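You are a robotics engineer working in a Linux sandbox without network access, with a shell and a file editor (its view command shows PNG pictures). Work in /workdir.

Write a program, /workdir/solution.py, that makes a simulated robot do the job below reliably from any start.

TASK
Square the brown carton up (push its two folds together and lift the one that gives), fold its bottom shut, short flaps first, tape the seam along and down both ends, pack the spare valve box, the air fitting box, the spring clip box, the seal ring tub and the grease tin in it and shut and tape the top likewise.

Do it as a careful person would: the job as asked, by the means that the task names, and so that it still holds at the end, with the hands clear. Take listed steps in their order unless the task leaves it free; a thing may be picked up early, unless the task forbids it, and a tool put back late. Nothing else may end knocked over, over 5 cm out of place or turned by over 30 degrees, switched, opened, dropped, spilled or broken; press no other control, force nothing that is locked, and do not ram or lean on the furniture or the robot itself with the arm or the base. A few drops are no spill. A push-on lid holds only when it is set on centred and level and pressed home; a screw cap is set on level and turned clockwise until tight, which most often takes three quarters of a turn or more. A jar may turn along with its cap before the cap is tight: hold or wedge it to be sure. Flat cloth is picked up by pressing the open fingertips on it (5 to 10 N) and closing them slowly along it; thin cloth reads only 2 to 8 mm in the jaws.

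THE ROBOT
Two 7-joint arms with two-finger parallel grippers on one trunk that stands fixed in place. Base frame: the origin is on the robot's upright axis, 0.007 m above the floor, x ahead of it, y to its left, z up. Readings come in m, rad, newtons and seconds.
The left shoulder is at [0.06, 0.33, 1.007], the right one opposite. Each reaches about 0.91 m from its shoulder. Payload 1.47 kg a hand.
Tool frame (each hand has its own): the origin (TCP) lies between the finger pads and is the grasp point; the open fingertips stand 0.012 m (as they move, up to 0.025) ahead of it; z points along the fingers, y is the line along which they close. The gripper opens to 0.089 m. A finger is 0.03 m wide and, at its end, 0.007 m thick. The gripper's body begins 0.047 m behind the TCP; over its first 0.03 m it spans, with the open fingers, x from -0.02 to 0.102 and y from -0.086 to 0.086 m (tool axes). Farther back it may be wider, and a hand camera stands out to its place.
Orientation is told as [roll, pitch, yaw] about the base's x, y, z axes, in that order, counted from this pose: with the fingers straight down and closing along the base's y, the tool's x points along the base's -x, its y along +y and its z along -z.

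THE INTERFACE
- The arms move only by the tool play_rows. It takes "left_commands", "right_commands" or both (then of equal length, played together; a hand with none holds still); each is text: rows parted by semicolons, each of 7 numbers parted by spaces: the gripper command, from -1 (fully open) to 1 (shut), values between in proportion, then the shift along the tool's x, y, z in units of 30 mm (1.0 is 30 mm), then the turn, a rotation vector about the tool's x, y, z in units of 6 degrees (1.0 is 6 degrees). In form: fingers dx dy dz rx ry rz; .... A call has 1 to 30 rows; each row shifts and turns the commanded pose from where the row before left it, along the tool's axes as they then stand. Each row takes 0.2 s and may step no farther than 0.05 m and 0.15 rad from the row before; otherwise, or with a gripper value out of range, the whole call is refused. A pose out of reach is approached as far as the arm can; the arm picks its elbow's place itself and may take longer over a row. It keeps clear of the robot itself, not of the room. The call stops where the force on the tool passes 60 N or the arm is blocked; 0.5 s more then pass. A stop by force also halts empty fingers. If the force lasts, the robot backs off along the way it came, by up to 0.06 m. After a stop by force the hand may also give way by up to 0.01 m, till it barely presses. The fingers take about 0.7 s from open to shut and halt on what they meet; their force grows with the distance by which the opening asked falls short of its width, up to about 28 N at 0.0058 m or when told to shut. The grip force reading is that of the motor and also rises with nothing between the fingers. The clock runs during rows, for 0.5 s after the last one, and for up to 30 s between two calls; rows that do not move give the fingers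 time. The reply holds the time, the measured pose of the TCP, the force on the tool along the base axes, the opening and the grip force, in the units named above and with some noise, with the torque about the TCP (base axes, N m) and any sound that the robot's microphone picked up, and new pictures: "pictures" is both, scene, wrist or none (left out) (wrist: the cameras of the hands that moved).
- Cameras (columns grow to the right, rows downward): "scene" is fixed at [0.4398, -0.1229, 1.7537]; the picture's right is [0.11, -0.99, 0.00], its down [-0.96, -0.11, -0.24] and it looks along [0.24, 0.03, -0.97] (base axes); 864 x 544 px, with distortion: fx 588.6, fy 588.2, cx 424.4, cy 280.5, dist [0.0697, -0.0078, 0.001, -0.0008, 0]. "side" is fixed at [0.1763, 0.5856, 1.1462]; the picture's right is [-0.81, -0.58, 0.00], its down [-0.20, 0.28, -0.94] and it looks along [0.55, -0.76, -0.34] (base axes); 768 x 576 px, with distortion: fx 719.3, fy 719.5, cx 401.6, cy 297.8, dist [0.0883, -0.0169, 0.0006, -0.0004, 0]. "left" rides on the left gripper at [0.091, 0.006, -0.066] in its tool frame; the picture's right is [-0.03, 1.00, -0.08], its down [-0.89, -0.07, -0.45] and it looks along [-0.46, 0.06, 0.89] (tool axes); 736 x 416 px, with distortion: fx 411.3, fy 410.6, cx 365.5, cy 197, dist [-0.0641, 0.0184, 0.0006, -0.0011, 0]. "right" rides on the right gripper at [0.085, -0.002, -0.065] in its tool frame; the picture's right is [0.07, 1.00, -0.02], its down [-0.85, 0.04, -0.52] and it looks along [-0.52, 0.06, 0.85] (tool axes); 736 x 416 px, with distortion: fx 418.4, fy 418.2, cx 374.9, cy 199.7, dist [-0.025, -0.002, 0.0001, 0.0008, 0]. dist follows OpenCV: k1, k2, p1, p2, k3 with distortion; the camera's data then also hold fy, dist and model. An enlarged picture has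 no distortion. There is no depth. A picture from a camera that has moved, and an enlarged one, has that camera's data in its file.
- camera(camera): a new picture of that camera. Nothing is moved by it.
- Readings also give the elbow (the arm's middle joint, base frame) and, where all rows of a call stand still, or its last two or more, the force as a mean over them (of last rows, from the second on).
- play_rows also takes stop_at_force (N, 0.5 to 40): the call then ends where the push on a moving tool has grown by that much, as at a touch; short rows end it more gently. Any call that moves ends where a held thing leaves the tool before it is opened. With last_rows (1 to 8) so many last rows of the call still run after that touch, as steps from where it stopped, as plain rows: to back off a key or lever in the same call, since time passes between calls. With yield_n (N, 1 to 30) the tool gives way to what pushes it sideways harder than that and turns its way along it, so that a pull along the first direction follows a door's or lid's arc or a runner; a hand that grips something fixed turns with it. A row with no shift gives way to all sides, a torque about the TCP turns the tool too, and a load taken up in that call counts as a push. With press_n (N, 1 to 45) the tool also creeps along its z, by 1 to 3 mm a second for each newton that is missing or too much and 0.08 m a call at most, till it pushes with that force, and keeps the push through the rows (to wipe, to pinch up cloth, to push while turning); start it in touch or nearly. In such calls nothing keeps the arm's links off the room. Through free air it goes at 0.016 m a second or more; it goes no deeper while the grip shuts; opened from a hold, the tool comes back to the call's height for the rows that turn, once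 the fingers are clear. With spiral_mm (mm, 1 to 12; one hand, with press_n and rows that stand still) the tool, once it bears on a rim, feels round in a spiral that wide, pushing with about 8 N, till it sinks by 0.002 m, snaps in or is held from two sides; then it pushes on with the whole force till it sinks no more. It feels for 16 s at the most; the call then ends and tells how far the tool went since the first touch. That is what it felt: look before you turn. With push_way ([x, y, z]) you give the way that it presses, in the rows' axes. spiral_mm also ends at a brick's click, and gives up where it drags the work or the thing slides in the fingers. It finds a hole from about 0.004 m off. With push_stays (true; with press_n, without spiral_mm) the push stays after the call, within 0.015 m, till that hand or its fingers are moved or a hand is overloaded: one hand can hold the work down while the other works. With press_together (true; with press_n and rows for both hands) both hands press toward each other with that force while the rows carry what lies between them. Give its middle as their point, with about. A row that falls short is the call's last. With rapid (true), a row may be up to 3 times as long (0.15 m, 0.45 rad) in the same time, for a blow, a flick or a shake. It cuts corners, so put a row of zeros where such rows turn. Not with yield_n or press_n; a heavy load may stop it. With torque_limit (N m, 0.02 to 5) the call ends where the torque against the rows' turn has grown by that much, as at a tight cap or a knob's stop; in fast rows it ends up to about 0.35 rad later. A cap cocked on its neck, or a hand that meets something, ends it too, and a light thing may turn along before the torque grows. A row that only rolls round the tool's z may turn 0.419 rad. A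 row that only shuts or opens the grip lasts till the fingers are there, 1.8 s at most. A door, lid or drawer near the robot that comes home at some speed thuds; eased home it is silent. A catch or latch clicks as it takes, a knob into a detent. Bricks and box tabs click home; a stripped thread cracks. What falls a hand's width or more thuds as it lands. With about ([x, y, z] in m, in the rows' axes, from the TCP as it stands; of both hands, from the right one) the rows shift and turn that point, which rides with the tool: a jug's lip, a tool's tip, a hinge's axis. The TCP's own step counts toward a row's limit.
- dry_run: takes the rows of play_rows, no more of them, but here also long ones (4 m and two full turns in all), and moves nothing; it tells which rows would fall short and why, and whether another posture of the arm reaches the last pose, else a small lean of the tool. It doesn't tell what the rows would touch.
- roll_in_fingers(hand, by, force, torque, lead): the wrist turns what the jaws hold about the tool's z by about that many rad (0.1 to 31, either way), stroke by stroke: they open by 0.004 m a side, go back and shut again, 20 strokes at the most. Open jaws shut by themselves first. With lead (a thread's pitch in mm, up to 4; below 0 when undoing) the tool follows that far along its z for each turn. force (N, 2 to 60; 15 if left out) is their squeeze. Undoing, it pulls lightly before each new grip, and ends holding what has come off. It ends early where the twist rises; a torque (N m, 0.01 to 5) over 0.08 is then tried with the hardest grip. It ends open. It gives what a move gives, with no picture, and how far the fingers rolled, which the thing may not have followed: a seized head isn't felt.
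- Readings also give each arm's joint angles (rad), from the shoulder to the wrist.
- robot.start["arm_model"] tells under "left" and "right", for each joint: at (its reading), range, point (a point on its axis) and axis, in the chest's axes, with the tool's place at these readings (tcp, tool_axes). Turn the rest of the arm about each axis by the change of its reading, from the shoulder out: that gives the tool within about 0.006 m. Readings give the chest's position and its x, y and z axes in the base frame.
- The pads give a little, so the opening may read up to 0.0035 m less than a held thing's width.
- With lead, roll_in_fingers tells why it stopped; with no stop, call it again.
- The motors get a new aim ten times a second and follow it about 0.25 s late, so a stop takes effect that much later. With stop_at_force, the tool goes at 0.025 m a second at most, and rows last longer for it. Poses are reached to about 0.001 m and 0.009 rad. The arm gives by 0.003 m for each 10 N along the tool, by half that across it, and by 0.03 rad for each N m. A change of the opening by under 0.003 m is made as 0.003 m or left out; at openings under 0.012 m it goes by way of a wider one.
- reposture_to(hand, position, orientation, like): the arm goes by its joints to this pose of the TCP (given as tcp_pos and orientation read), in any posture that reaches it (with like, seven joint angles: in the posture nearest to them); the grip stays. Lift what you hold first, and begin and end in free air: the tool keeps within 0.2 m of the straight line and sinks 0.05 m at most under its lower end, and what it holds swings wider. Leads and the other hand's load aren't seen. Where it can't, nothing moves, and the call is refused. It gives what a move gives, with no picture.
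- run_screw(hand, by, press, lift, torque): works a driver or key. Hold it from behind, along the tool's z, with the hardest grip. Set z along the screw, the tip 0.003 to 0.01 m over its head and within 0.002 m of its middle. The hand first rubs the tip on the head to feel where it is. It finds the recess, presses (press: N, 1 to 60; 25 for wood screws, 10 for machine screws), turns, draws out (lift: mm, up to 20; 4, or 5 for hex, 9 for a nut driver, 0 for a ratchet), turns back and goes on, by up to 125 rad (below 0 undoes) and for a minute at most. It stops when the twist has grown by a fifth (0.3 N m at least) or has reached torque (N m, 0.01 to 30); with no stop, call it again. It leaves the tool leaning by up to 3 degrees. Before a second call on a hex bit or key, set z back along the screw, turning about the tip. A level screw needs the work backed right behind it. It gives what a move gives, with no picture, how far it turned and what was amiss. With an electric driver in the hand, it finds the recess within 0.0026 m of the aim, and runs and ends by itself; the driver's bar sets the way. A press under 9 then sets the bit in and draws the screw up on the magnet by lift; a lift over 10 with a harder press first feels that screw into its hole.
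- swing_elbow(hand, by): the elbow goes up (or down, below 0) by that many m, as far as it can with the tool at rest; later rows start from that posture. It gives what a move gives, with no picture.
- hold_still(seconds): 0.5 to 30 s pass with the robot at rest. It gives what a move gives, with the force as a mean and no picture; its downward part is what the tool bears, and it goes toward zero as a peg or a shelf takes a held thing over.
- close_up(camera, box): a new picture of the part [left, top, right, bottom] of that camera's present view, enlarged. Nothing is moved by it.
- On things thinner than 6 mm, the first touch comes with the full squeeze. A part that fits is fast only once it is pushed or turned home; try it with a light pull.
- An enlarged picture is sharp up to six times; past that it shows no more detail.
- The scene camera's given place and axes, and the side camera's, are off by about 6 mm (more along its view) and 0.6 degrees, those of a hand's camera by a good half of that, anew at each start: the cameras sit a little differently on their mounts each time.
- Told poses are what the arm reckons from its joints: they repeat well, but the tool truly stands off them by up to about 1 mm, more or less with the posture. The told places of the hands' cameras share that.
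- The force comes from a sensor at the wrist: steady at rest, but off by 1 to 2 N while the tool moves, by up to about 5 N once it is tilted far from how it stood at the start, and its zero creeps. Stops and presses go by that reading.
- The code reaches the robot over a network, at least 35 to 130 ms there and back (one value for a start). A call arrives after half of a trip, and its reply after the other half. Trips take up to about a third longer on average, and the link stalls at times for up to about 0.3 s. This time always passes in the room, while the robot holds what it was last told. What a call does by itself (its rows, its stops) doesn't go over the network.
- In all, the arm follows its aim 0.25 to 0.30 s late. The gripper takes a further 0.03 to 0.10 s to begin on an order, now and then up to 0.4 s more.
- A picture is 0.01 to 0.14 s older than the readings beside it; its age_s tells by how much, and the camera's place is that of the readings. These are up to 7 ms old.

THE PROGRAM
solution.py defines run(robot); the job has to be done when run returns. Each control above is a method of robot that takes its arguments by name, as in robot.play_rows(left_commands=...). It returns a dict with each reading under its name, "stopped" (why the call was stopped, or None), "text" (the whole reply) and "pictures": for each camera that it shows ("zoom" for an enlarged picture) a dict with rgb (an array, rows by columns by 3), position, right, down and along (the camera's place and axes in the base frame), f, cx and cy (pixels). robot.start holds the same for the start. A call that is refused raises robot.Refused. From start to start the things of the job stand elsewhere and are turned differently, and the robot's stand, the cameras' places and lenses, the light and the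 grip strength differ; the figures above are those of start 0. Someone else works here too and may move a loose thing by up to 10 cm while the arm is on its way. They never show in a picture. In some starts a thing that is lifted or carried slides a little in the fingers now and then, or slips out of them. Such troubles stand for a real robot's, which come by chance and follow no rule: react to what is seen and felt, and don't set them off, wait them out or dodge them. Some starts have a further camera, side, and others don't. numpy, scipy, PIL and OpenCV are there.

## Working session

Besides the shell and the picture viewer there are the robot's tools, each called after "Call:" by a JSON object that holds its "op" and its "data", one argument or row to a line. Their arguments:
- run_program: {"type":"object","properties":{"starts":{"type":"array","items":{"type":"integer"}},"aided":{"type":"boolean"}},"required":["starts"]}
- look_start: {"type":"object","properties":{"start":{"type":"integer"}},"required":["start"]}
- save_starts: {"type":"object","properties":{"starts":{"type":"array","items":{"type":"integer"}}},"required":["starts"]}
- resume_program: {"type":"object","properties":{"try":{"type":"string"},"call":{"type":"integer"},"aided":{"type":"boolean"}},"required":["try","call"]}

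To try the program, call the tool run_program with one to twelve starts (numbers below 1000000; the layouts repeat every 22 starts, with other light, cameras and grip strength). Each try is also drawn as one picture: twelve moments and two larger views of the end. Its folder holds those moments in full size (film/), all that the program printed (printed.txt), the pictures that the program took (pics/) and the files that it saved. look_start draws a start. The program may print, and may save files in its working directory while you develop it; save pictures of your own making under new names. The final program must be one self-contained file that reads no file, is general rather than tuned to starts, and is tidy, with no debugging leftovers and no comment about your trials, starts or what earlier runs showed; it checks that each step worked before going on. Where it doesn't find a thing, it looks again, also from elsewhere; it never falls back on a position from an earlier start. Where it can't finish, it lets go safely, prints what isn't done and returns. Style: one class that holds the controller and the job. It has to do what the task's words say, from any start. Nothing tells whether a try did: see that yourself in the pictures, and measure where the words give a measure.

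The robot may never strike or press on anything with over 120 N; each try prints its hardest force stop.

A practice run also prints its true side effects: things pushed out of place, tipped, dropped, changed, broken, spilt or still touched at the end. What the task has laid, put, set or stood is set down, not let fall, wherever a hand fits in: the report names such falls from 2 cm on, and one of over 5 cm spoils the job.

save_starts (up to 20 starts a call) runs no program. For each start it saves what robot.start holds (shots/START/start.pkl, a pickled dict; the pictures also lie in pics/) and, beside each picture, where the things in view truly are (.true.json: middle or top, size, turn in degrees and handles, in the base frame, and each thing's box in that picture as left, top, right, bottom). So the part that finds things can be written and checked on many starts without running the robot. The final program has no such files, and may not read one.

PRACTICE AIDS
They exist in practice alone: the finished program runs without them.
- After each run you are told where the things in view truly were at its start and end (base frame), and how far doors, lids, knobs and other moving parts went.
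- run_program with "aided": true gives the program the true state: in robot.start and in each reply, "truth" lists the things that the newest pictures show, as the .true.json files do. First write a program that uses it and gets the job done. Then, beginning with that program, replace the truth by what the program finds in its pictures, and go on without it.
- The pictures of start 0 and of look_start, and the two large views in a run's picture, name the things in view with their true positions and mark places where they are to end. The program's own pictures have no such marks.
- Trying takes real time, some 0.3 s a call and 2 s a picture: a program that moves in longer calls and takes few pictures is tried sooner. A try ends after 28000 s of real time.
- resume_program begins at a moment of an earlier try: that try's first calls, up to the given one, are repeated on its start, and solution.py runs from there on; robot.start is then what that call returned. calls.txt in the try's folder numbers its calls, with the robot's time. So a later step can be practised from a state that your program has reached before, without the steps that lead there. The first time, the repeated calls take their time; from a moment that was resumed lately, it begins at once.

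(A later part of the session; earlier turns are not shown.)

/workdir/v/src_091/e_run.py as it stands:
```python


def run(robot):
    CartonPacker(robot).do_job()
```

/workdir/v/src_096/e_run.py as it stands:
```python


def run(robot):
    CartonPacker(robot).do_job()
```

View /workdir/v/a.png

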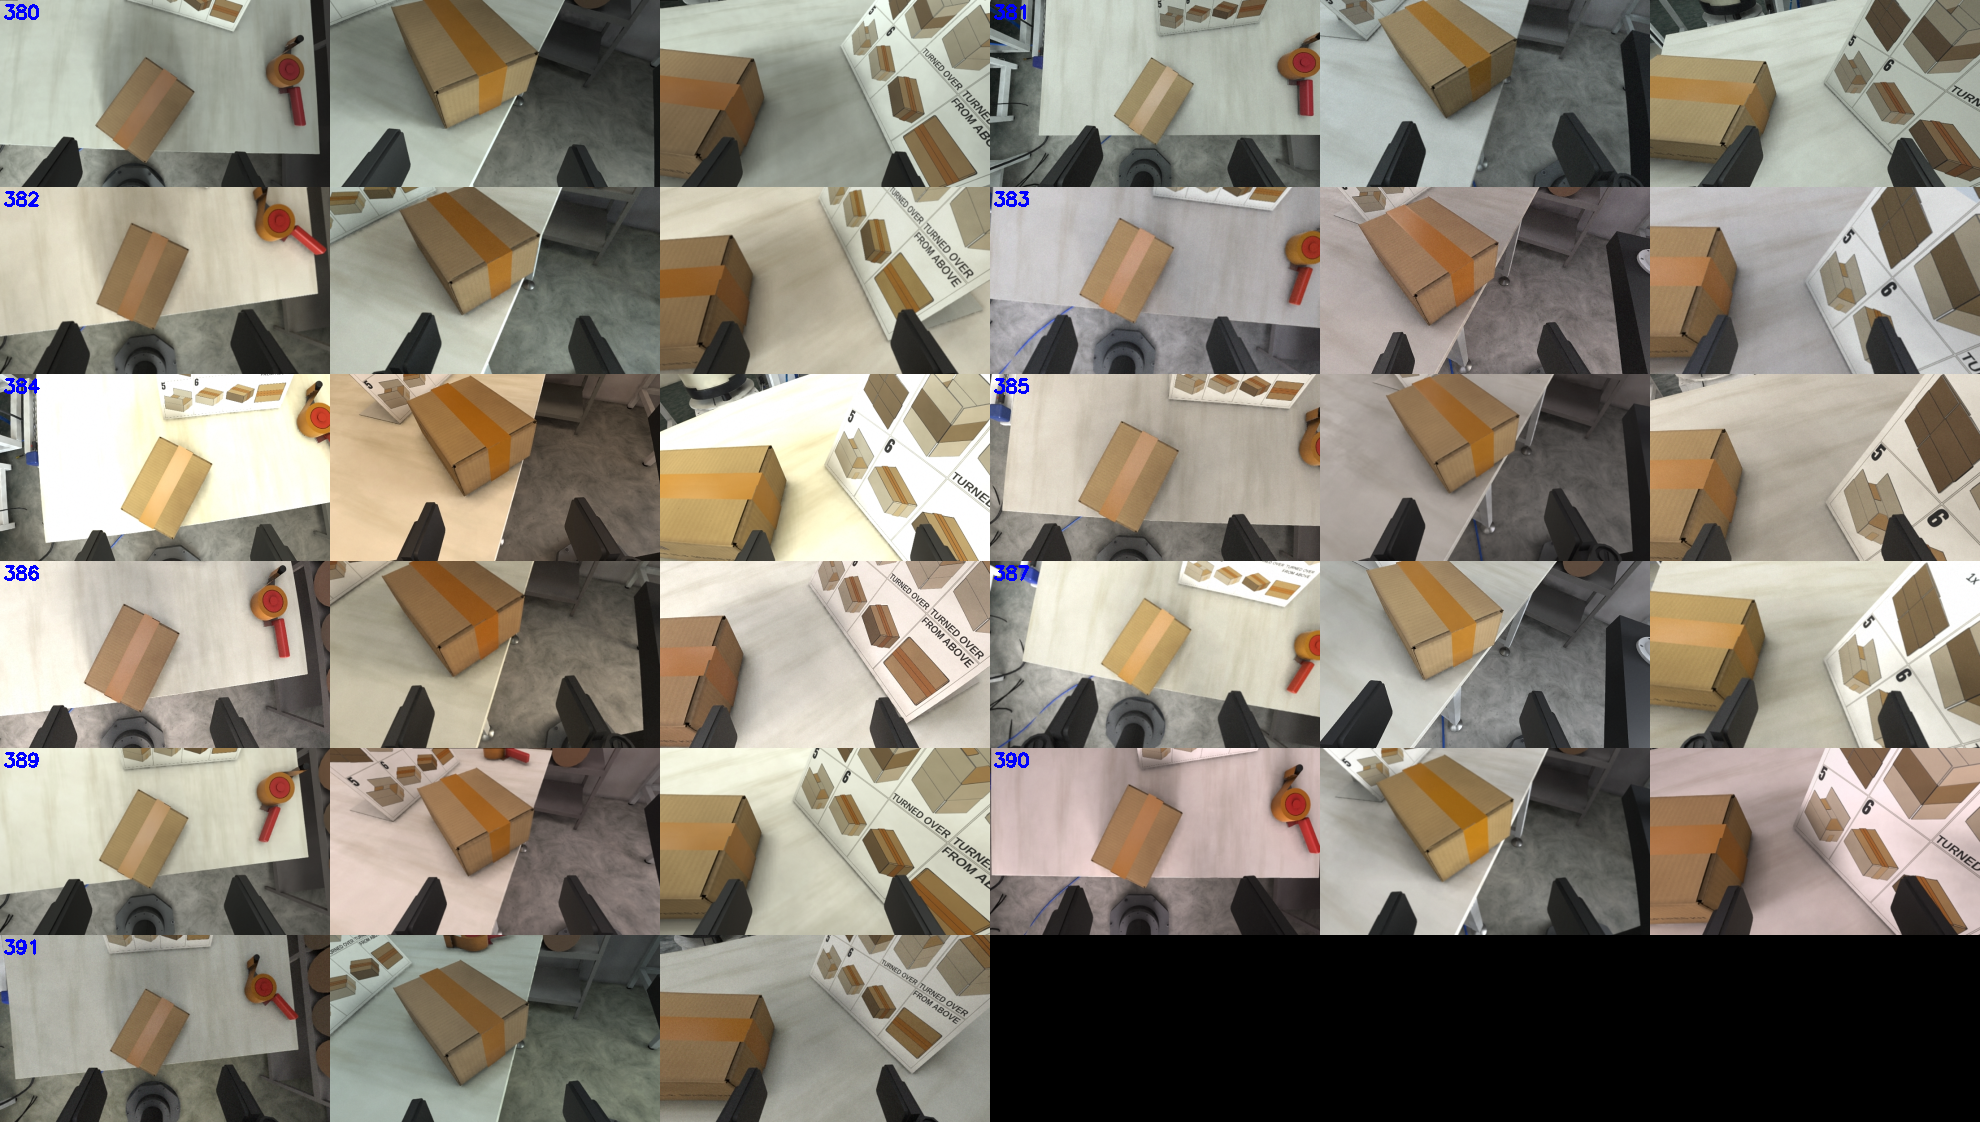

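View /workdir/runs/096_start388/film.png

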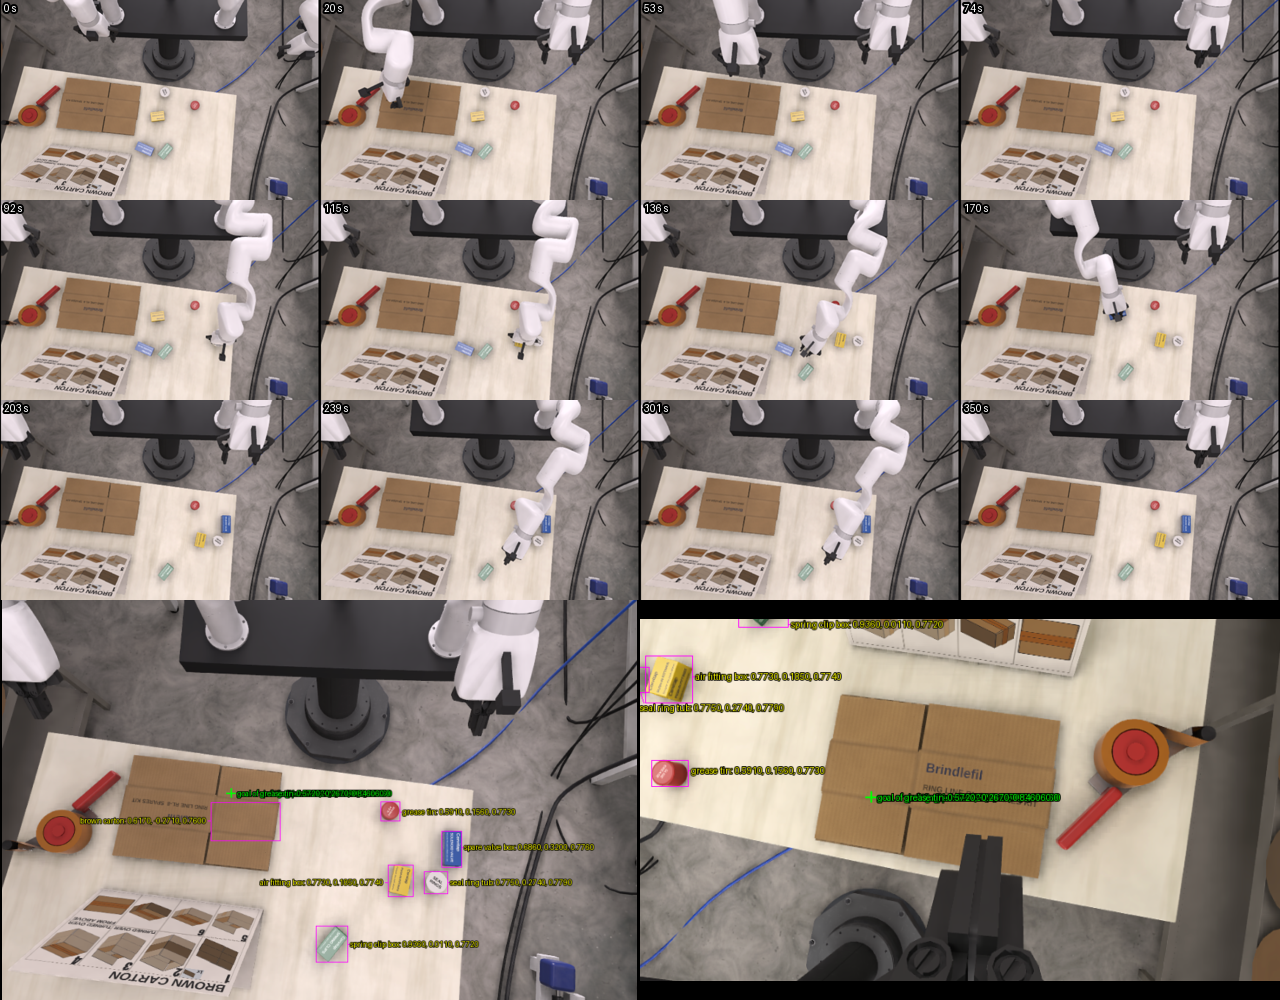

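```bash
cd /workdir && grep -n "def " src/d_job.py | head -150; wc -l src/*.py solution.py; sed -n 100,195p runs/096_start388/calls.txt | cut -c1-110
```

```text
4:    def get_bearings(self):
25:    def feel_table(self):
39:    def table_points(self, margin):
45:    def inside_table(self, points):
48:    def carton(self):
54:    def standing_carton(self):
58:    def others(self, name):
63:    def grip_pose(item, heading, pitch, lead=0):
68:    def room_for_hand(pose, item, obstacles):
72:    def plan_grip(self, item, obstacles, pitches, lead=0, least_room=0.002):
86:    def out_of_the_way(self, item, margin=0):
91:    def ready_to_pack(self, name, items):
97:    def plan_parking(self, name, pitch, obstacles, choosy):
119:    def plan_pull(self, item, obstacles):
132:    def make_room(self):
143:    def rearrange(self, names):
165:    def put_aside(self, name, *keep_free):
177:    def pull(self, name, point):
197:    def draw_in(self, item):
199:        def hands(x, gap, back=0, lift=0):
220:    def pick(self, name, heading, pitch, lead=0):
236:    def grip(self, item):
252:    def set_down(self, item, pose, dodge):
268:    def park(self, name, parked, pitch):
276:    def halfway(self, pose):
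285:    def at(self, along, across, height):
289:    def square_up(self):
300:    def at_folds(self, angle, force, across=(0, 0)):
309:    def room_by_gun(self, pose, opening):
317:    def plan_clasp(self):
327:    def nudge_sleeve(self):
339:    def open_sleeve(self):
369:    def set_creases(self):
378:        def on_fold(angle, gap=0.003):
382:        def on_wall(angle, gap=BOARD):
400:    def clasp(point, heading, pitch, inward, gap):
405:    def tip_over(self, *rests):
407:        def hands(foot, heading, height, tipped, gap):
431:    def turn_askew(self, aside=0):
435:        def pinch(part):
456:    def turn_shut(self, goal):
458:        def hands(part, gap, lift=0):
475:    def stand_bottom_up(self):
481:    def stand_upright(self):
493:    def on_short_flap(self, end, angle, radius, across):
500:    def on_long_flap(self, hand, angle, inset=None, gap=0):
511:    def fold_shut(self):
521:    def fold_short_flaps(self):
526:        def near_flap(angle, gap=0):
530:        def far_flap(angle, gap=0):
554:    def fold_long_flaps(self):
567:    def shut_long_flaps(self):
575:    def close_seam(self):
585:    def hold_seam(self):
598:    def holding_gun(self, gun):
603:    def roller_at(self, along, height, slope, across=0):
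610:    def take_gun(self):
631:    def remedy_for_gun(self):
644:    def grip_handle(self, pose, opening=0.065):
654:    def leave_handle(self):
659:    def measure_gun_in_hand(self):
665:    def pull_gun(self):
677:    def drag_gun(self):
690:    def swing_gun(self):
697:    def fetch_gun(self):
727:    def roll_gun_over(self):
729:        def on_end(lift, roll, pitch=90):
739:    def place_for_gun(self):
752:    def put_gun_back(self):
759:    def roll_on_wall(self, end, slope, *heights):
776:    def roll_on_seam(self, height, *stops):
789:    def roll(self, *way):
792:    def raise_gun(self):
800:    def lay_strip(self):
840:    def tape_seam(self):
856:    def tidy_gun(self):
867:    def pack(self):
876:    def pack_item(self, name):
893:    def free_item(self, name):
903:    def backing_pose(self):
908:    def backs_carton(self):
911:    def back_up_carton(self):
920:    def leave_carton(self):
924:    def put_in(self, name):
948:    def sweep(self, item, along, pitch):
952:        def finger(across, lift, roll):
965:    def steps(self):
978:    def persist(self, step, tries):
992:    def let_go(self, hand):
1006:    def do_job(self):
   366 src/a_head.py
   234 src/b_ctl.py
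   366 src/c_see.py
  1018 src/d_job.py
     4 src/e_run.py
  1984 solution.py
  3972 total
100 155.7 s camera
101 158.2 s play_rows
102 160.1 s reposture_to
103 161.4 s play_rows
104 164.4 s play_rows
105 168.4 s play_rows
106 169.6 s play_rows
107 172.4 s reposture_to
108 172.5 s camera
109 173.7 s camera
110 177.1 s reposture_to
111 177.2 s camera
112 179.1 s play_rows
113 181.0 s play_rows
114 182.8 s play_rows
115 184.2 s play_rows
116 187.8 s play_rows
117 190.0 s play_rows
118 191.8 s play_rows
119 193.1 s play_rows
120 195.0 s reposture_to
121 196.2 s play_rows
122 196.3 s camera
123 199.9 s reposture_to
124 200.0 s camera
125 202.6 s reposture_to
126 202.7 s camera
127 206.2 s reposture_to
128 207.6 s play_rows
129 210.9 s reposture_to
130 211.9 s play_rows
131 213.7 s play_rows
132 216.3 s play_rows
133 220.1 s reposture_to
134 222.9 s play_rows
135 225.4 s reposture_to
136 226.8 s play_rows
137 226.9 s camera
138 230.6 s reposture_to
139 230.7 s camera
140 233.5 s reposture_to
141 233.6 s camera
142 237.2 s reposture_to
143 238.6 s play_rows
144 241.9 s reposture_to
145 242.7 s play_rows
146 244.5 s play_rows
147 246.9 s play_rows
148 250.0 s reposture_to
149 252.8 s play_rows
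150 255.9 s reposture_to
151 258.2 s play_rows
152 258.2 s camera
153 261.8 s reposture_to
154 261.9 s camera
155 264.7 s reposture_to
156 264.9 s camera
157 268.5 s reposture_to
158 269.9 s play_rows
159 272.5 s reposture_to
160 273.4 s play_rows
161 275.2 s play_rows
162 277.6 s play_rows
163 281.5 s reposture_to
164 284.4 s play_rows
165 287.0 s reposture_to
166 288.4 s play_rows
167 288.5 s camera
168 292.0 s reposture_to
169 292.1 s camera
170 295.6 s reposture_to
171 295.6 s camera
172 299.2 s reposture_to
173 301.5 s play_rows
174 304.7 s reposture_to
175 305.5 s play_rows
176 307.3 s play_rows
177 309.7 s play_rows
178 313.5 s reposture_to
179 316.5 s play_rows
180 318.9 s reposture_to
181 320.3 s play_rows
182 320.4 s camera
183 324.0 s reposture_to
184 324.1 s camera
185 326.9 s reposture_to
186 327.0 s camera
187 330.6 s reposture_to
188 332.1 s play_rows
189 335.3 s reposture_to
190 336.2 s play_rows
191 337.8 s play_rows
192 340.4 s play_rows
193 343.5 s reposture_to
194 346.4 s play_rows
195 349.5 s reposture_to
```

```bash
cd /workdir && sed -n 55,283p src/d_job.py
```

```text
        height = self.middle + HALF_HEIGHT + 0.013 if self.seam_held else 0.2
        return block(self.spot, self.askew, (0.26, 0.19, height))

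    def others(self, name):
        """The other items and the carton."""
        return [item for other, item in self.items.items() if other != name] + [self.carton()]

    @staticmethod
    def grip_pose(item, heading, pitch, lead=0):
        point = item["foot"] + lead * level(heading) + (item["size"][2] - 0.008) * Z
        return placed(point, tool(heading, pitch), np.array([0, 0, 0.012]))

    @staticmethod
    def room_for_hand(pose, item, obstacles):
        points = hand_points(pose, item["size"][1] + 0.016)
        return min([distance_to(thing, points).min() for thing in obstacles], default=1)

    def plan_grip(self, item, obstacles, pitches, lead=0, least_room=0.002):
        """The heading and pitch from which the left hand takes an item best, or None."""
        bearing = self.bearing("left", item["foot"])
        headings = bearing + np.arange(-90, 91, 15) if item["round"] else item["heading"] + np.array([0, 180])
        choices = []
        for heading, pitch in itertools.product(headings, pitches):
            pose = self.grip_pose(item, heading, pitch, lead)
            aside = abs(wrap(heading - bearing))
            if aside < 125 and self.within_reach("left", pose) and self.within_reach("left", shifted(pose, 0.1 * Z)):
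                room = self.room_for_hand(pose, item, obstacles)
                if room > least_room:
                    choices.append((min(room, 0.015) - 3e-5 * (aside + abs(pitch)), heading, pitch))
        return max(choices)[1:] if choices else None

    def out_of_the_way(self, item, margin=0):
        """Whether an item is clear of the room that the carton and the hands at its ends take up."""
        x, y, _ = (outline_of(item) - self.spot).T
        return np.all(y > np.interp(x, [0.08, 0.2], [0.18, 0.14]) + margin)

    def ready_to_pack(self, name, items):
        """Whether an item is out of the carton's way and can be gripped as its slot asks."""
        item, kind = items[name], ITEMS[name]
        obstacles = [self.standing_carton()] + [items[other] for other in items if other != name]
        return self.out_of_the_way(item) and bool(self.plan_grip(item, obstacles, [kind["pitch"]], kind["lead"]))

    def plan_parking(self, name, pitch, obstacles, choosy):
        """A place out of the way for an item, or None; if choosy, one where it is ready to pack and hinders none."""
        ready = [name] + [other for other in self.items if other != name and self.ready_to_pack(other, self.items)]
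        points = self.table_points(0.035)
        points = points[(points[:, 1] > self.spot[1] + 0.18) & (distance_to(self.items[name], points) > 0)
                        & (np.min([distance_to(thing, points) for thing in obstacles], axis=0) > 0.03)]
        ranges = np.linalg.norm((points - self.arms["left"]["points"][0])[:, :2], axis=1)
        cost = np.abs(ranges - 0.66 - 0.004 * ITEMS[name]["pitch"]) + 0.3 * np.abs(points[:, 1] - 0.28)
        for room, aside in itertools.product((0.012, 0.004), (0, 30, -30, 60, -60, 90)):
            for point in points[np.argsort(cost)]:
                item = dict(self.items[name], foot=point, heading=self.bearing("left", point) + aside)
                outline, pose = outline_of(item), self.grip_pose(item, item["heading"], pitch)
                if not (self.within_reach("left", shifted(pose, 0.1 * Z + 0.008 * X))
                        and self.inside_table(outline).min() > 0.008 + room and self.out_of_the_way(item, 0.008)
                        and min(distance_to(thing, outline).min() for thing in obstacles) > 0.01 + room
                        and self.room_for_hand(pose, item, obstacles) > room):
                    continue
                grown = dict(item, size=np.add(item["size"], (room, room, 0)), foot=point + 0.008 * X)
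                if not choosy or all(self.ready_to_pack(other, {**self.items, name: grown}) for other in ready):
                    return item
        return None

    def plan_pull(self, item, obstacles):
        """The nearest place to which an item can be slid and where it can then be gripped, or None."""
        points, outline = self.table_points(0.07), outline_of(item)
        points = points[np.argsort(np.linalg.norm(points - item["foot"], axis=1))][4:]
        for gap, point in itertools.product((0.012, 0), points):
            path = np.vstack([outline + part * (point - item["foot"]) for part in np.linspace(0.1, 1, 10)])
            beyond = dict(item, foot=point + 0.025 * level(self.bearing("left", point)))
            if (all(distance_to(thing, path).min() > gap for thing in obstacles)
                    and self.plan_grip(dict(item, foot=point), obstacles, (10, 25), least_room=0.01)
                    and self.plan_grip(beyond, [], (10, 25))):
                return point
        return None

    def make_room(self):
        """Puts aside the items that are in the carton's way or too far off to be gripped."""
        for _ in range(12):
            self.look_for_items()
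            waiting = [name for name, item in self.items.items()
                       if not (self.out_of_the_way(item) and self.plan_grip(item, [], PITCHES))]
            if not waiting:
                return
            self.rearrange(waiting)
        raise RuntimeError("the items could not be put aside")

    def rearrange(self, names):
        """Parks one of these items. If none can be gripped, it slides one clear, or else clears a lane for that."""
        names = sorted(names, key=lambda name: self.items[name]["foot"][0])
        if any(map(self.put_aside, names)):
            return
        for name in names:
            point = self.plan_pull(self.items[name], self.others(name))
            if point is not None:
                self.pull(name, point)
                return
        for name in names:
            foot, point = self.items[name]["foot"], self.plan_pull(self.items[name], [self.carton()])
            if point is None:
                continue
            way = point - foot
            lane = block(foot + way / 2, heading_of(way), (np.linalg.norm(way) + 0.14, 0.14, 0.005))
            gaps = {other: distance_to(lane, outline_of(item)).min()
                    for other, item in self.items.items() if other != name}
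            if any(self.put_aside(other, lane) for other in sorted(gaps, key=gaps.get)):
                return
        raise RuntimeError("these cannot be reached or put aside: " + ", ".join(names))

    def put_aside(self, name, *keep_free):
        """Moves an item to a parking place; returns whether there is a way to do that."""
        obstacles = [*self.others(name), *keep_free]
        for choosy, room, pitch in itertools.product((True, False), (0.01, 0.002), PITCHES):
            grip = self.plan_grip(self.items[name], obstacles, [pitch], least_room=room)
            parked = grip and self.plan_parking(name, pitch, obstacles, choosy)
            if parked:
                if self.pick(name, *grip):
                    self.park(name, parked, pitch)
                return True
        return False

    def pull(self, name, point):
        """Slides an item to a point with one hand or, if that gets no hold on it, nearer with both.

        Once the carton stands, it bars the right hand's way.
        """
        foot, bars = self.items[name]["foot"], [] if self.middle == ON_SIDE else [self.carton()]
        hand = "left" if foot[1] > 0 or bars else "right"
        if not self.look_closely(hand, name, self.grip_pose(self.items[name], self.bearing(hand, foot), 45, -0.03)):
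            return
        item, behind = self.items[name], np.arange(0, 0.07, 0.002)
        way = point - item["foot"]
        to_edge = behind[distance_to(item, item["foot"] - np.outer(behind, unit(way))) < 0.003].max()
        pose = self.hooking(hand, item["foot"] + min(item["size"]) * Z, to_edge, way, *bars)
        if self.overreach(hand, pose) < STRETCH:
            self.drag(hand, pose, way, press=7)
        self.rest(hand)
        self.look_for_items()
        if np.linalg.norm(self.items[name]["foot"] - item["foot"]) < 0.015 and not bars:
            self.draw_in(self.items[name])

    def draw_in(self, item):
        """Slides an item nearer between the fingertips of both hands, which need not get behind it for that."""
        def hands(x, gap, back=0, lift=0):
            outline, z = outline_of(item), self.table + 0.027 + lift
            ys = outline[np.abs(outline[:, 0] - x) < 0.006, 1]
            return [touching(np.array([x - back, y + side * gap, z]), side * Y, tool(-28 * side, 58))
                    for side, y in ((1, ys.max()), (-1, ys.min()))]

        x = min(item["foot"][0] - np.arange(0, 0.022, 0.003),
                key=lambda x: max(STRETCH - 0.002, *map(self.overreach, HANDS, hands(x, -0.004))))
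        for hand, pose in zip(HANDS, hands(x, 0.04, 0.03, 0.1)):
            self.travel(hand, pose)
            self.fingers(hand, 0)
        self.move_pairs([hands(x, 0.025, 0, 0.05)], speed=0.07)
        self.move_pairs([hands(x, 0.025, 0, 0.005)], stop_at_force=4)
        if max(self.pose(hand)[0][2] for hand in HANDS) < hands(x, 0, 0, 0.016)[0][0][2]:
            self.move_pairs([hands(x, 0.02), hands(x, -0.005), hands(x, -0.005, 0.06), hands(x, 0.025, 0.06)],
                            speed=0.04)
        self.move_pairs([hands(x, 0.04, 0.06, 0.1)])
        self.rest("right")
        self.look_at_sleeve()
        self.rest("right")

    def pick(self, name, heading, pitch, lead=0):
        """Lifts an item with the left hand, unless it is no longer where it was; returns whether it did."""
        if not self.look_closely("left", name, self.grip_pose(self.items[name], heading, pitch)):
            return False
        item = self.items[name]
        if not item["round"]:
            heading += wrap(2 * (item["heading"] - heading)) / 2
        pose = self.grip_pose(item, heading, pitch, lead)
        self.opening["left"] = max(item["size"][1:]) + 0.016
        self.move(left=[shifted(pose, 0.055 * Z), shifted(pose, 0.032 * Z)], speed=0.12)
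        if self.move(left=pose, stop_at_force=5):
            raise RuntimeError(f"the fingers do not get round the {name}")
        self.grip(item)
        self.move(left=shifted(pose, 0.07 * Z), speed=0.12)
        return True

    def grip(self, item):
        """Closes the left fingers on an item; on a box no harder than it takes, since its card would crush.

        A box may lie on either of its long faces, so its larger width is tried first.
        """
        widths = [item["size"][1]] if item["round"] else sorted(item["size"][1:], reverse=True)
        squeezes = [widths[0] - 0.02] if item["round"] else (0.0026, 0.0038, 0.005, 0.0062)
        for width, squeeze in itertools.product(widths, squeezes):
            self.fingers("left", width - squeeze)
            if self.now["left_finger_force"] > 5.5:
                self.holding["left"] = True
                item["size"][1:] = self.now["left_opening"] + 0.001, item["size"][1:].sum() - width
                return
            self.fingers("left", width + 0.004)
        raise RuntimeError("an item was not felt between the fingers")

    def set_down(self, item, pose, dodge):
        """Lowers the held item to a pose and lets go; if it meets something on the way, it dodges by a vector.

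        Where dodging does not help, the item only hangs askew in the fingers, and goes to its own place after all.
        """
        dodged = 0
        for dodges in (0, 1, 2, 0):
            if dodges != dodged:
                self.shift("left", 0.006 * Z, (dodges - dodged) * dodge, speed=0.04)
                dodged = dodges
            self.move(left=shifted(pose, dodges * dodge - 0.008 * Z), stop_at_force=3)
            if self.pose("left")[0][2] - pose[0][2] < 0.014:
                break
        self.holding["left"] = False
        self.fingers("left", item["size"][1] + 0.007)

    def park(self, name, parked, pitch):
        parked["size"] = self.items[name]["size"]
        pose = self.grip_pose(parked, parked["heading"], pitch)
        self.move(left=[self.halfway(shifted(pose, 0.07 * Z)), shifted(pose, 0.07 * Z), shifted(pose, 0.03 * Z)])
        self.set_down(parked, pose, -0.025 * Y)
        self.shift("left", 0.1 * Z)
        self.items[name] = parked

    def halfway(self, pose):
        """A pose halfway to another, by which the left hand turns the way that its wrist allows."""
        position, rotation = self.aim["left"]
        bearing = self.bearing("left", position)
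        here, there = (wrap(heading_of(axes[:, 0]) - bearing) for axes in (rotation, pose[1]))
        return (position + pose[0]) / 2, turn(Z, (there - here) / 2) @ rotation

    # --------------------------------------------------------------------------------------------- squaring it up
```

```bash
cd /workdir && cat src/b_ctl.py; cat dev/x_far.py
```

```text
class CartonPacker:
    """The controller and the job. A step that cannot be done raises RuntimeError."""

    def __init__(self, robot):
        self.robot = robot
        self.now = robot.start
        self.arms = {hand: self.read_arm(hand) for hand in HANDS}
        self.aim = {hand: self.pose(hand) for hand in HANDS}
        self.opening = {hand: self.now[hand + "_opening"] for hand in HANDS}
        self.holding = {hand: False for hand in HANDS}
        self.sounds = []
        self.whites = {}  # the table's colour in each camera
        self.mounts = {hand: np.zeros(6) for hand in HANDS}  # the shift and turn by which each camera is off
        self.table = 0.76  # its height: a guess for the first look, then felt
        self.edges = []  # its front and left edge, each as an inward normal and a distance
        self.spot = np.array([0.63, -0.15, self.table])  # where on it the carton is worked on
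        self.askew = 150  # the heading of the carton's length for folding, packing and taping
        self.brink = None  # where by its front edge a fallen tape gun is brought
        self.foot, self.heading, self.middle = None, ACROSS, ON_SIDE  # how the carton rests
        self.folded = []  # the rests in which its upper flaps have been folded
        self.seam_held = False  # whether the left hand keeps the flaps down
        self.items = {}  # those that are on the table
        self.packed = []
        self.gun = None  # the tape gun's pose on the table
        self.gun_home = None
        self.gun_in_hand = grip_on_gun()
        self.gun_as_gripped = None  # the slip that the camera tells while there is none
        self.handle_width = None  # the opening with which it was gripped
        self.gun_weight = None  # the force that the wrist reads while the gun touches nothing

    # ------------------------------------------------------------------------------------------------ kinematics

    def read_arm(self, hand):
        start = self.robot.start
        model = start["arm_model"][hand]
        axes, origin = np.array(start["chest axes"]), np.array(start["chest position"])
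        return dict(at=np.array(model["at"]), range=np.array(model["range"]).T,
                    points=np.array(model["point"]) @ axes + origin,
                    axes=np.array([unit(axis) for axis in np.array(model["axis"]) @ axes]),
                    tcp=np.array(model["tcp"]) @ axes + origin,
                    rotation=Rotation.from_matrix((np.array(model["tool_axes"]) @ axes).T).as_matrix())

    def forward(self, hand, joints):
        """The tool's pose at these joint angles, and the Jacobian."""
        arm = self.arms[hand]
        turns = Rotation.from_rotvec(arm["axes"] * (joints - arm["at"])[:, None]).as_matrix()
        rotation, shift = np.eye(3), np.zeros(3)
        points, axes = np.empty((7, 3)), np.empty((7, 3))
        for i in range(7):
            points[i], axes[i] = rotation @ arm["points"][i] + shift, rotation @ arm["axes"][i]
            rotation = rotation @ turns[i]
            shift = points[i] - rotation @ arm["points"][i]
        tcp = rotation @ arm["tcp"] + shift
        return (tcp, rotation @ arm["rotation"]), np.vstack([np.cross(axes, tcp - points).T, 0.3 * axes.T])

    def inverse(self, hand, pose, like=None):
        """Joint angles for a pose, near a posture; by default the one with the elbow up."""
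        if like is None:
            side = 1 if hand == "left" else -1
            bearing = self.bearing(hand, pose[0])
            roll = wrap(heading_of(pose[1][:, 0]) - bearing)
            like = [-side * np.radians(bearing), 0.4, 0, 1.5, 0, 1.0, side * np.radians(roll)]
        joints = np.array(like, float)
        low, high = self.arms[hand]["range"]
        for _ in range(200):
            (tcp, rotation), jacobian = self.forward(hand, joints)
            error = np.append(pose[0] - tcp, 0.3 * Rotation.from_matrix(pose[1] @ rotation.T).as_rotvec())
            size = np.linalg.norm(error)
            if size < 3e-4:
                return joints
            step = jacobian.T @ np.linalg.solve(jacobian @ jacobian.T + (1e-5 + 0.02 * size) * np.eye(6), error)
            joints = np.clip(joints + step * min(1, 0.4 / np.abs(step).max()), low + 0.02, high - 0.02)
        raise RuntimeError(f"the {hand} arm does not reach {np.round(pose[0], 3)}")

    def bearing(self, hand, point):
        return heading_of(point - self.arms[hand]["points"][0])

    def overreach(self, hand, pose):
        """By how much the wrist is too far from the shoulder in a pose."""
        along = pose[1][:, 2]
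        wrist = pose[0] - 0.247 * along - self.arms[hand]["points"][0]
        return max(np.linalg.norm(wrist - 0.076 * unit(wrist - along * (wrist @ along))) - 0.632, 0)

    def within_reach(self, hand, pose):
        return self.overreach(hand, pose) == 0

    def reachable(self, hand, pose):
        """A pose, drawn level toward the shoulder if it is too far from it."""
        return shifted(pose, -1.6 * self.overreach(hand, pose) * level(self.bearing(hand, pose[0])))

    # ---------------------------------------------------------------------------------------------------- motion

    def call(self, control, **arguments):
        """Uses one of the robot's controls, takes in its reply, and checks that nothing held is lost."""
        reply = getattr(self.robot, control)(**arguments)
        if "left_tcp_pos" in reply:
            self.now = reply
        if reply.get("stopped") or "out of reach" in reply["text"]:
            self.aim = {hand: self.pose(hand) for hand in HANDS}
        for line in reply["text"].splitlines():
            if line.startswith("heard:"):
                self.sounds += [sound.strip() for sound in line[6:].split(",")]
        for hand in HANDS:
            if self.holding[hand] and not self.has_hold(hand):
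                self.holding[hand] = False
                self.aim[hand] = self.pose(hand)
                raise RuntimeError(f"what the {hand} hand held has slipped out")
        return reply

    def pose(self, hand):
        rotation = Rotation.from_euler("xyz", self.now[hand + "_orientation"]).as_matrix() @ DOWN
        return np.array(self.now[hand + "_tcp_pos"]), rotation

    def force(self, hand):
        return np.array(self.now[hand + "_wrist_force"])

    def has_hold(self, hand):
        return self.now[hand + "_opening"] > 0.004 and self.now[hand + "_finger_force"] > 1.5

    def move(self, speed=0.2, spin=40, **ways):
        """Takes the hands named (left=, right=) through a pose or a list of poses, in step.

        With stop_at_force, it returns whether a touch ended the move.
        """
        options = {key: ways.pop(key) for key in list(ways) if key not in HANDS}
        ways = {hand: [way] if isinstance(way, tuple) else way for hand, way in ways.items()}
        steps, last = [], {hand: self.aim[hand] for hand in ways}
        for poses in zip(*ways.values()):
            goal = dict(zip(ways, poses))
            shifts = {hand: goal[hand][0] - last[hand][0] for hand in ways}
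            turns = {hand: Rotation.from_matrix(last[hand][1].T @ goal[hand][1]).as_rotvec() for hand in ways}
            seconds = max(max(np.linalg.norm(shifts[hand]) / speed, np.degrees(np.linalg.norm(turns[hand])) / spin)
                          for hand in ways)
            for part in np.linspace(0, 1, int(seconds / 0.2) + 2)[1:]:
                steps.append({hand: (last[hand][0] + part * shifts[hand],
                                     last[hand][1] @ Rotation.from_rotvec(part * turns[hand]).as_matrix())
                              for hand in ways})
            last = goal
        for first in range(0, len(steps), 30):
            chunk = steps[first:first + 30]
            commands = {hand + "_commands": ";".join(self.row(hand, step[hand]) for step in chunk) for hand in ways}
            reply = self.call("play_rows", **commands, **options)
            if "out of reach" in reply["text"]:
                raise RuntimeError("a pose was out of reach")
            if not reply["stopped"]:
                continue
            if "left the tool" not in reply["stopped"]:
                if "stop_at_force" in options:
                    return True
                raise RuntimeError("a move was stopped: " + reply["stopped"])
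            done = np.argmin([sum(np.linalg.norm(step[hand][0] - self.aim[hand][0])
                                  + 0.1 * np.linalg.norm(step[hand][1] - self.aim[hand][1]) for hand in ways)
                              for step in chunk])
            rest = {hand: [step[hand] for step in steps[first + done:]] for hand in ways}
            return self.move(speed, spin, **rest, **options)
        return False

    def row(self, hand, pose):
        """The row that takes a hand on from its aim to a pose, which becomes its aim."""
        position, rotation = self.aim[hand]
        self.aim[hand] = pose
        numbers = [np.clip(1 - 2 * self.opening[hand] / OPEN, -1, 1), *(rotation.T @ (pose[0] - position) / 0.03),
                   *(Rotation.from_matrix(rotation.T @ pose[1]).as_rotvec(degrees=True) / 6)]
        return " ".join(f"{number:.5f}" for number in numbers)

    def move_pairs(self, pairs, **options):
        return self.move(left=[pair[0] for pair in pairs], right=[pair[1] for pair in pairs], **options)

    def shift(self, hand, *steps, **options):
        """Moves a hand by one vector after another."""
        return self.move(**{hand: [shifted(self.aim[hand], by) for by in np.cumsum(steps, axis=0)]}, **options)

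    def fingers(self, hand, opening):
        self.opening[hand] = opening
        self.move(**{hand: self.aim[hand]})

    def travel(self, hand, pose, like=None):
        """Takes an arm through free air to a pose, in a chosen posture."""
        if all(np.allclose(new, old, atol=0.01) for new, old in zip(pose, self.aim[hand])):
            return
        goal = self.inverse(hand, pose, like)
        for parts in (1, 3, 8):
            start = np.array(self.now[hand + "_joint angles"])
            try:
                for part in range(1, parts + 1):
                    joints = start + (goal - start) * part / parts
                    self.reposture(hand, pose if part == parts else self.forward(hand, joints)[0], joints)
                return
            except self.robot.Refused:
                continue
        raise RuntimeError(f"the {hand} arm found no way to {np.round(pose[0], 3)}")

    def reposture(self, hand, pose, joints):
        for _ in range(3):
            reply = self.call("reposture_to", hand=hand, position=pose[0].tolist(), like=joints.tolist(),
                              orientation=Rotation.from_matrix(pose[1] @ DOWN).as_euler("xyz").tolist())
            self.aim[hand] = self.pose(hand)
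            if not reply["stopped"]:
                return
            if "left the tool" not in reply["stopped"]:
                break
        raise RuntimeError("a move was stopped: " + reply["stopped"])

    def rest(self, hand):
        self.travel(hand, resting(hand))

    def hooking(self, hand, top, to_edge, way, *obstacles):
        """The pose from which to drag a thing by a vector: behind its edge or, if that is too far off, on its top."""
        choices = []
        for behind, twist, pitch in itertools.product((True, False), (0, 25, 50, 75), (20, 28, 35, 45, 52, 58)):
            heading = self.bearing(hand, top) + twist
            offset = to_edge + 0.009 + 0.016 * abs(sin(heading - heading_of(way)))
            pose = touching(top - (offset * unit(way) + 0.007 * Z if behind else 0.01 * Z), Z, tool(heading, pitch))
            points = np.vstack([hand_points(shifted(pose, part * way), 0.02) for part in np.linspace(0, 1, 5)])
            room = min([0.04] + [distance_to(thing, points).min() for thing in obstacles])
            if room > 0.002:
                choices.append((pose, -self.overreach(hand, pose), room > 0.01, behind, room))
        if not choices:
            raise RuntimeError("a thing lies where the fingers cannot get at it")
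        return max(choices, key=lambda choice: choice[1:])[0]

    def drag(self, hand, pose, way, opening=0.02, press=20):
        """Lowers the fingers to a pose and slides a thing by a vector; if they land on it, they press on it."""
        self.fingers(hand, opening)
        self.travel(hand, shifted(pose, 0.09 * Z))
        self.move(**{hand: shifted(pose, 0.06 * Z)}, speed=0.05)
        if self.move(**{hand: pose}, stop_at_force=3):
            if self.pose(hand)[0][2] - pose[0][2] > 0.028:
                raise RuntimeError("something is in the fingers' way")
            self.shift(hand, -press / STIFFNESS * Z, speed=0.04)
        self.shift(hand, way + 0.009 * unit(way), speed=0.07)
        self.shift(hand, 0.1 * Z)

_gb=CartonPacker.get_bearings
def get_bearings(s):
    _gb(s); s.askew=157
Dev.get_bearings=get_bearings
```

```bash
cd /workdir && cat dev/build.py; sed -n 960,1018p src/d_job.py; grep -n "STRETCH" src/*.py | head; grep -n "def look_closely" -A28 src/c_see.py; grep -n "def touching" -A16 src/a_head.py
```

```text
"""build.py final | build.py dev [last] [extra.py]"""
import sys,glob
src=''.join(open(f).read() for f in sorted(glob.glob('/workdir/src/[a-d]_*.py')))
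a=sys.argv[1:]; extra=''
if a[-1].endswith('.py'): extra=open(a.pop()).read()
if a[0]=='final': out=''.join(l for l in src.splitlines(True) if 'self.dbg' not in l)+open('/workdir/src/e_run.py').read()
else: out=src+open('/workdir/dev/shim.py').read()+'LAST=%d\n'%(int(a[1]) if len(a)>1 else 99)
out+=extra
open('/workdir/solution.py','w').write(out); compile(out,'s','exec')
                  stop_at_force=7)
        self.move(left=[finger(end + 0.01, 0.002, -8), finger(0, 0.025, 0)], speed=0.08)

    # --------------------------------------------------------------------------------------------------- the job

    def steps(self):
        """The steps of the job, each with how often it may be begun."""
        return [("find the things", self.get_bearings, 2),
                ("make room", self.make_room, 6),
                ("square the carton up", self.stand_bottom_up, 4),
                ("fold the bottom shut", self.fold_shut, 3),
                ("tape the bottom", self.tape_seam, 6),
                ("stand it upright", self.stand_upright, 3),
                ("pack the items", self.pack, 8),
                ("fold the top shut", self.fold_shut, 3),
                ("tape the top", self.tape_seam, 6),
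                ("put the tape gun back", self.tidy_gun, 3)]

    def persist(self, step, tries):
        """Does a step; where that fails, the hands let go, and it is begun anew."""
        for tried in range(tries):
            try:
                if tried:
                    self.let_go("right")
                    if not self.seam_held:
                        self.let_go("left")
                step()
                return
            except RuntimeError:
                if tried == tries - 1:
                    raise

    def let_go(self, hand):
        """Sets down what a hand holds, and takes the hand up and away."""
        if hand == "left" and self.holding[hand]:
            self.shift(hand, (self.table - self.aim[hand][0][2]) * Z, stop_at_force=3)
            self.holding[hand] = False
            self.fingers(hand, self.now["left_opening"] + 0.012)
        rises = np.arange(0, self.table + 0.34 - self.aim[hand][0][2], 0.02)
        above = [shifted(self.aim[hand], rise * Z) for rise in rises]
        self.move(**{hand: [pose for pose in above if self.within_reach(hand, pose)][-1:]}, speed=0.12)
        if self.holding[hand]:
            self.move(right=self.reachable(hand, shifted(self.aim[hand], 0.08 * Z - 0.03 * X)))
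            self.put_gun_back()
        self.rest(hand)

    def do_job(self):
        steps = self.steps()
        for done, (_, step, tries) in enumerate(steps):
            try:
                self.persist(step, tries)
            except (RuntimeError, self.robot.Refused) as error:
                print(f"Stopped: {error}. Not done:", "; ".join(name for name, *_ in steps[done:]))
                break
        for hand in HANDS[::-1]:
            try:
                self.let_go(hand)
            except (RuntimeError, self.robot.Refused) as error:
                print(f"The {hand} hand is not clear: {error}.")
src/a_head.py:24:STRETCH = 0.014  # how much farther a stretched arm gets than what counts as its reach
src/d_job.py:190:        if self.overreach(hand, pose) < STRETCH:
src/d_job.py:206:                key=lambda x: max(STRETCH - 0.002, *map(self.overreach, HANDS, hands(x, -0.004))))
src/d_job.py:804:        if self.overreach("right", way_in[-1]) > STRETCH / 2:
295:    def look_closely(self, hand, name, pose):
296-        """Measures an item from just short of a pose, and stays there; returns False if it has been moved."""
297-        near, before = shifted(pose, 0.03 * Z - 0.075 * pose[1][:, 2]), self.items[name]["foot"]
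298-        self.travel(hand, near)
299-        item = self.find_item(self.picture(hand), name)
300-        if item and np.linalg.norm(item["foot"] - before) < 0.015:
301-            self.items[name] = item
302-            return True
303-        self.rest(hand)
304-        self.look_for_items()
305-        if np.linalg.norm(self.items[name]["foot"] - before) > 0.005:
306-            return False
307-        self.travel(hand, near)
308-        return True
309-
310-    def overlook_carton(self):
311-        """Pictures of the work spot from above, the first from straight above."""
312-        yield from self.pictures_from("right", (self.spot + [-0.05, -0.04, 0.52], tool(0, 33)),
313-                                      viewing(self.spot + 0.1 * Z, 50, 20, 0.5), resting("right"))
314-        raise RuntimeError("the carton was not found as it should be")
315-
316-    def look_at_sleeve(self):
317-        """Finds the lying carton and returns how far it is open, which shows best from the left."""
318-        self.rest("left")
319-        for picture in self.overlook_carton():
320-            angle = self.find_sleeve(picture, self.picture("left"))
321-            if angle is not None:
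322-                return angle
323-
--
350:    def look_closely_at_gun(self):
351-        """Measures the gun from above its handle; returns False if it is seen to have been moved."""
352-        self.travel("right", shifted(self.holding_gun(self.gun), 0.1 * Z))
353-        before, self.gun = self.gun, self.find_gun(self.picture("right")) or self.gun
354-        return np.linalg.norm(self.gun[0] - before[0]) < 0.025
355-
356-    def tape_is_laid(self):
357-        """Whether tape is seen all along the seam and down both ends."""
358-        if not self.shows_tape(self.look_at_carton(shut=True), [(along, 0) for along in np.linspace(-0.11, 0.11, 12)]):
359-            return False
360-        for hand, end, across, heading in (("left", 1, 0.11, -65), ("right", -1, -0.15, 62)):
361-            self.travel(hand, placed(self.at(0.265 * end + 0.015, across, self.middle + 0.25), tool(heading, 68), LENS))
362-            picture = self.picture(hand)
363-            self.rest(hand)
364-            if not self.shows_tape(picture, [(end * (HALF_LENGTH + BOARD), down) for down in (0.016, 0.032, 0.052)]):
365-                return False
366-        return True
135:def touching(point, normal, rotation):
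136-    """The pose in which the shut fingers just touch a surface at a point."""
137-    way = -rotation.T @ normal
138-    corner = np.append(np.clip(4 * way[:2], -1, 1) * [0.010, 0.002], TIP[2] - 0.005)
139-    return placed(point, rotation, corner + 0.005 * way)
140-
141-
142-def distance_to(thing, points):
143-    """How far points are from an upright box or cylinder."""
144-    local = (np.atleast_2d(points) - thing["foot"]) @ turn(Z, thing["heading"])
145-    half = np.array(thing["size"][:2]) / 2
146-    if thing["round"]:
147-        aside = np.linalg.norm(local[:, :2], axis=1) - half[0]
148-    else:
149-        beyond = np.abs(local[:, :2]) - half
150-        aside = np.linalg.norm(np.maximum(beyond, 0), axis=1) + np.minimum(beyond.max(axis=1), 0)
151-    return np.maximum(aside, local[:, 2] - thing["size"][2])
```

```bash
cd /workdir && cat dev/shim.py | head -90; python3 dev/build.py dev 2
```

```text
import sys, pickle, traceback
np.set_printoptions(precision=4,suppress=True,linewidth=200)
J=lambda v,k=1:'['+' '.join('%.*f'%(k,x) for x in v)+']'
class Spy:
    def __init__(s,robot): s.r=robot; s.start=robot.start; s.Refused=robot.Refused; s.n=0; s.seen={}; s.last=robot.start
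    def __getattr__(s,control):
        def go(**k):
            P=s.P
            try: r=getattr(s.r,control)(**k); s.n+=1
            except s.Refused as e: s.n+=1; print(s.n,'REFUSED',str(e)[:250],k.get('like'),file=TRACE); raise
            f=sys._getframe(2); names=[]
            while f and f.f_code.co_name not in('persist','do_job','w'):
                if f.f_code.co_name not in ('move','move_pairs','shift','reposture','picture','<lambda>','pictures_from','<genexpr>','overlook_carton'): names.append('%s:%d'%(f.f_code.co_name,f.f_lineno))
                f=f.f_back
            where='<'.join(names[:3])
            for t in r.get('truth',[]): s.seen[t['name']]=t
            if 'left_tcp_pos' in r: s.last=r
            L=s.last; A=np.array
            hands=[h for h in HANDS if h+'_commands' in k or k.get('hand')==h or (control!='camera' and np.linalg.norm(L[h+'_wrist_force'])>6)]
            notes=' | '.join(l for l in r['text'].split('\n') if l and not l.startswith(('left_','right_','chest','clock')) and 'joints allow' not in l and 'as was asked' not in l)+' TOUCH'*('as was asked' in r['text'])
            print(s.n,'%.0f'%L['clock'],where,*['%s p%s F%s o%.1f/%.0f q%s'%(h[0],J(A(L[h+'_tcp_pos'])*1e3,0),J(L[h+'_wrist_force']),L[h+'_opening']*1e3,L[h+'_finger_force'],J(L[h+'_joint angles'])) for h in hands],notes[:140] if control!='camera' else k['camera'],file=TRACE)
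            if control=='camera':
                p=dict(r['pictures'][k['camera']]); p['rgb']=cv2.imencode('.png',p['rgb'])[1]
                pickle.dump(dict(pic=p,cam=k['camera'],where=where,truth=r.get('truth'),state={k:v for k,v in P.__dict__.items() if k not in ('robot','now','dbg','dbg0')},pose={h:P.pose(h) for h in HANDS}),open('p%04d.pkl'%s.n,'wb'))
            return r
        return go
class Dev(CartonPacker):
    def T(s,n): return next((t for t in s.now.get('truth',[]) if t['name']==n),None)
    def log(s,*a): print(' ',s.robot.n,*a)
    def state(s): return {t['name'].replace('brown carton ','').replace(' flap','').replace(' bottom','B').replace(' top','T'):t['now'] for t in s.now.get('truth',[]) if abs(t.get('now',0))>1}
    def persist(s,step,tries):
        s.k=getattr(s,'k',-1)+1
        if s.k>LAST: return
        print('STEP',s.k,step.__name__,'call',s.robot.n,'t %.0f'%s.now['clock'])
        def w():
            try: return step()
            except Exception as e:
                print('!',s.robot.n,str(e)[:90] if isinstance(e,RuntimeError) else repr(e),'<'.join(['%s:%d'%(f.name,f.lineno) for f in traceback.extract_tb(e.__traceback__) if f.name not in('move','call','w','move_pairs','shift','reposture')][::-1][:3]))
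                for c in ('scene','side'):
                    try: s.robot.camera(camera=c)
                    except Exception: pass
                raise
        super().persist(w,tries)
        if s.k==0: s.log('table %.4f'%s.table,s.spot,[(round(heading_of(n)),round(float(d),3)) for n,d in s.edges])
        if s.k==len(s.steps())-1: print('END',s.robot.n,'t %.0f'%s.now['clock'])
    def find_item(s,p,n):
        r=super().find_item(p,n); t=s.T(n)
        if not r: s.log('no',n)
        elif t and np.linalg.norm(r['foot'][:2]-t['centre'][:2])>.005: s.log('item err',n,J((r['foot'][:2]-t['centre'][:2])*1e3))
        return r
    def find_sleeve(s,*p):
        a=super().find_sleeve(*p); s.log('sleeve',a and '%.1f'%a,J(s.foot[:2]*1e3,0),'%.1f share %.2f'%(s.heading,s.dbg[0]),s.state()); return a
    def find_carton(s,p,shut):
        f,h=s.foot,s.heading; a=super().find_carton(p,shut); t=s.T('brown carton inside')
        s.log('carton',a and '%.1f'%a,'moved',J((s.foot-f)[:2]*1e3),'%.1f share %.2f'%(s.heading-h,s.dbg[0]),*(['err',J((s.foot[:2]-t['top'][:2])*1e3),'%.1f'%(wrap(2*(s.heading-t['yaw']))/2)] if t else [])); return a
    def shows_tape(s,*a):
        r=super().shows_tape(*a); s.log('tape',r,J(s.dbg,2)); return r
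    def find_gun_in_hand(s,p):
        r=super().find_gun_in_hand(p); s.log('inhand',r is not None and J(r*[1e3,1e3,1e3,1])); return r
    def find_gun(s,p,**k):
        r=super().find_gun(p,**k); s.log('gun',r and (J((r[0]+r[1]@GUN_MIDDLE)[:2]*1e3,0),round(heading_of(r[1][:,0])),round(r[1][2,2]))); return r
def run(robot):
    global TRACE
    sys.stdout=open('log.txt','w',buffering=1); TRACE=open('trace.txt','w',buffering=1)
    spy=Spy(robot); spy.P=Dev(spy); spy.P.do_job()
```

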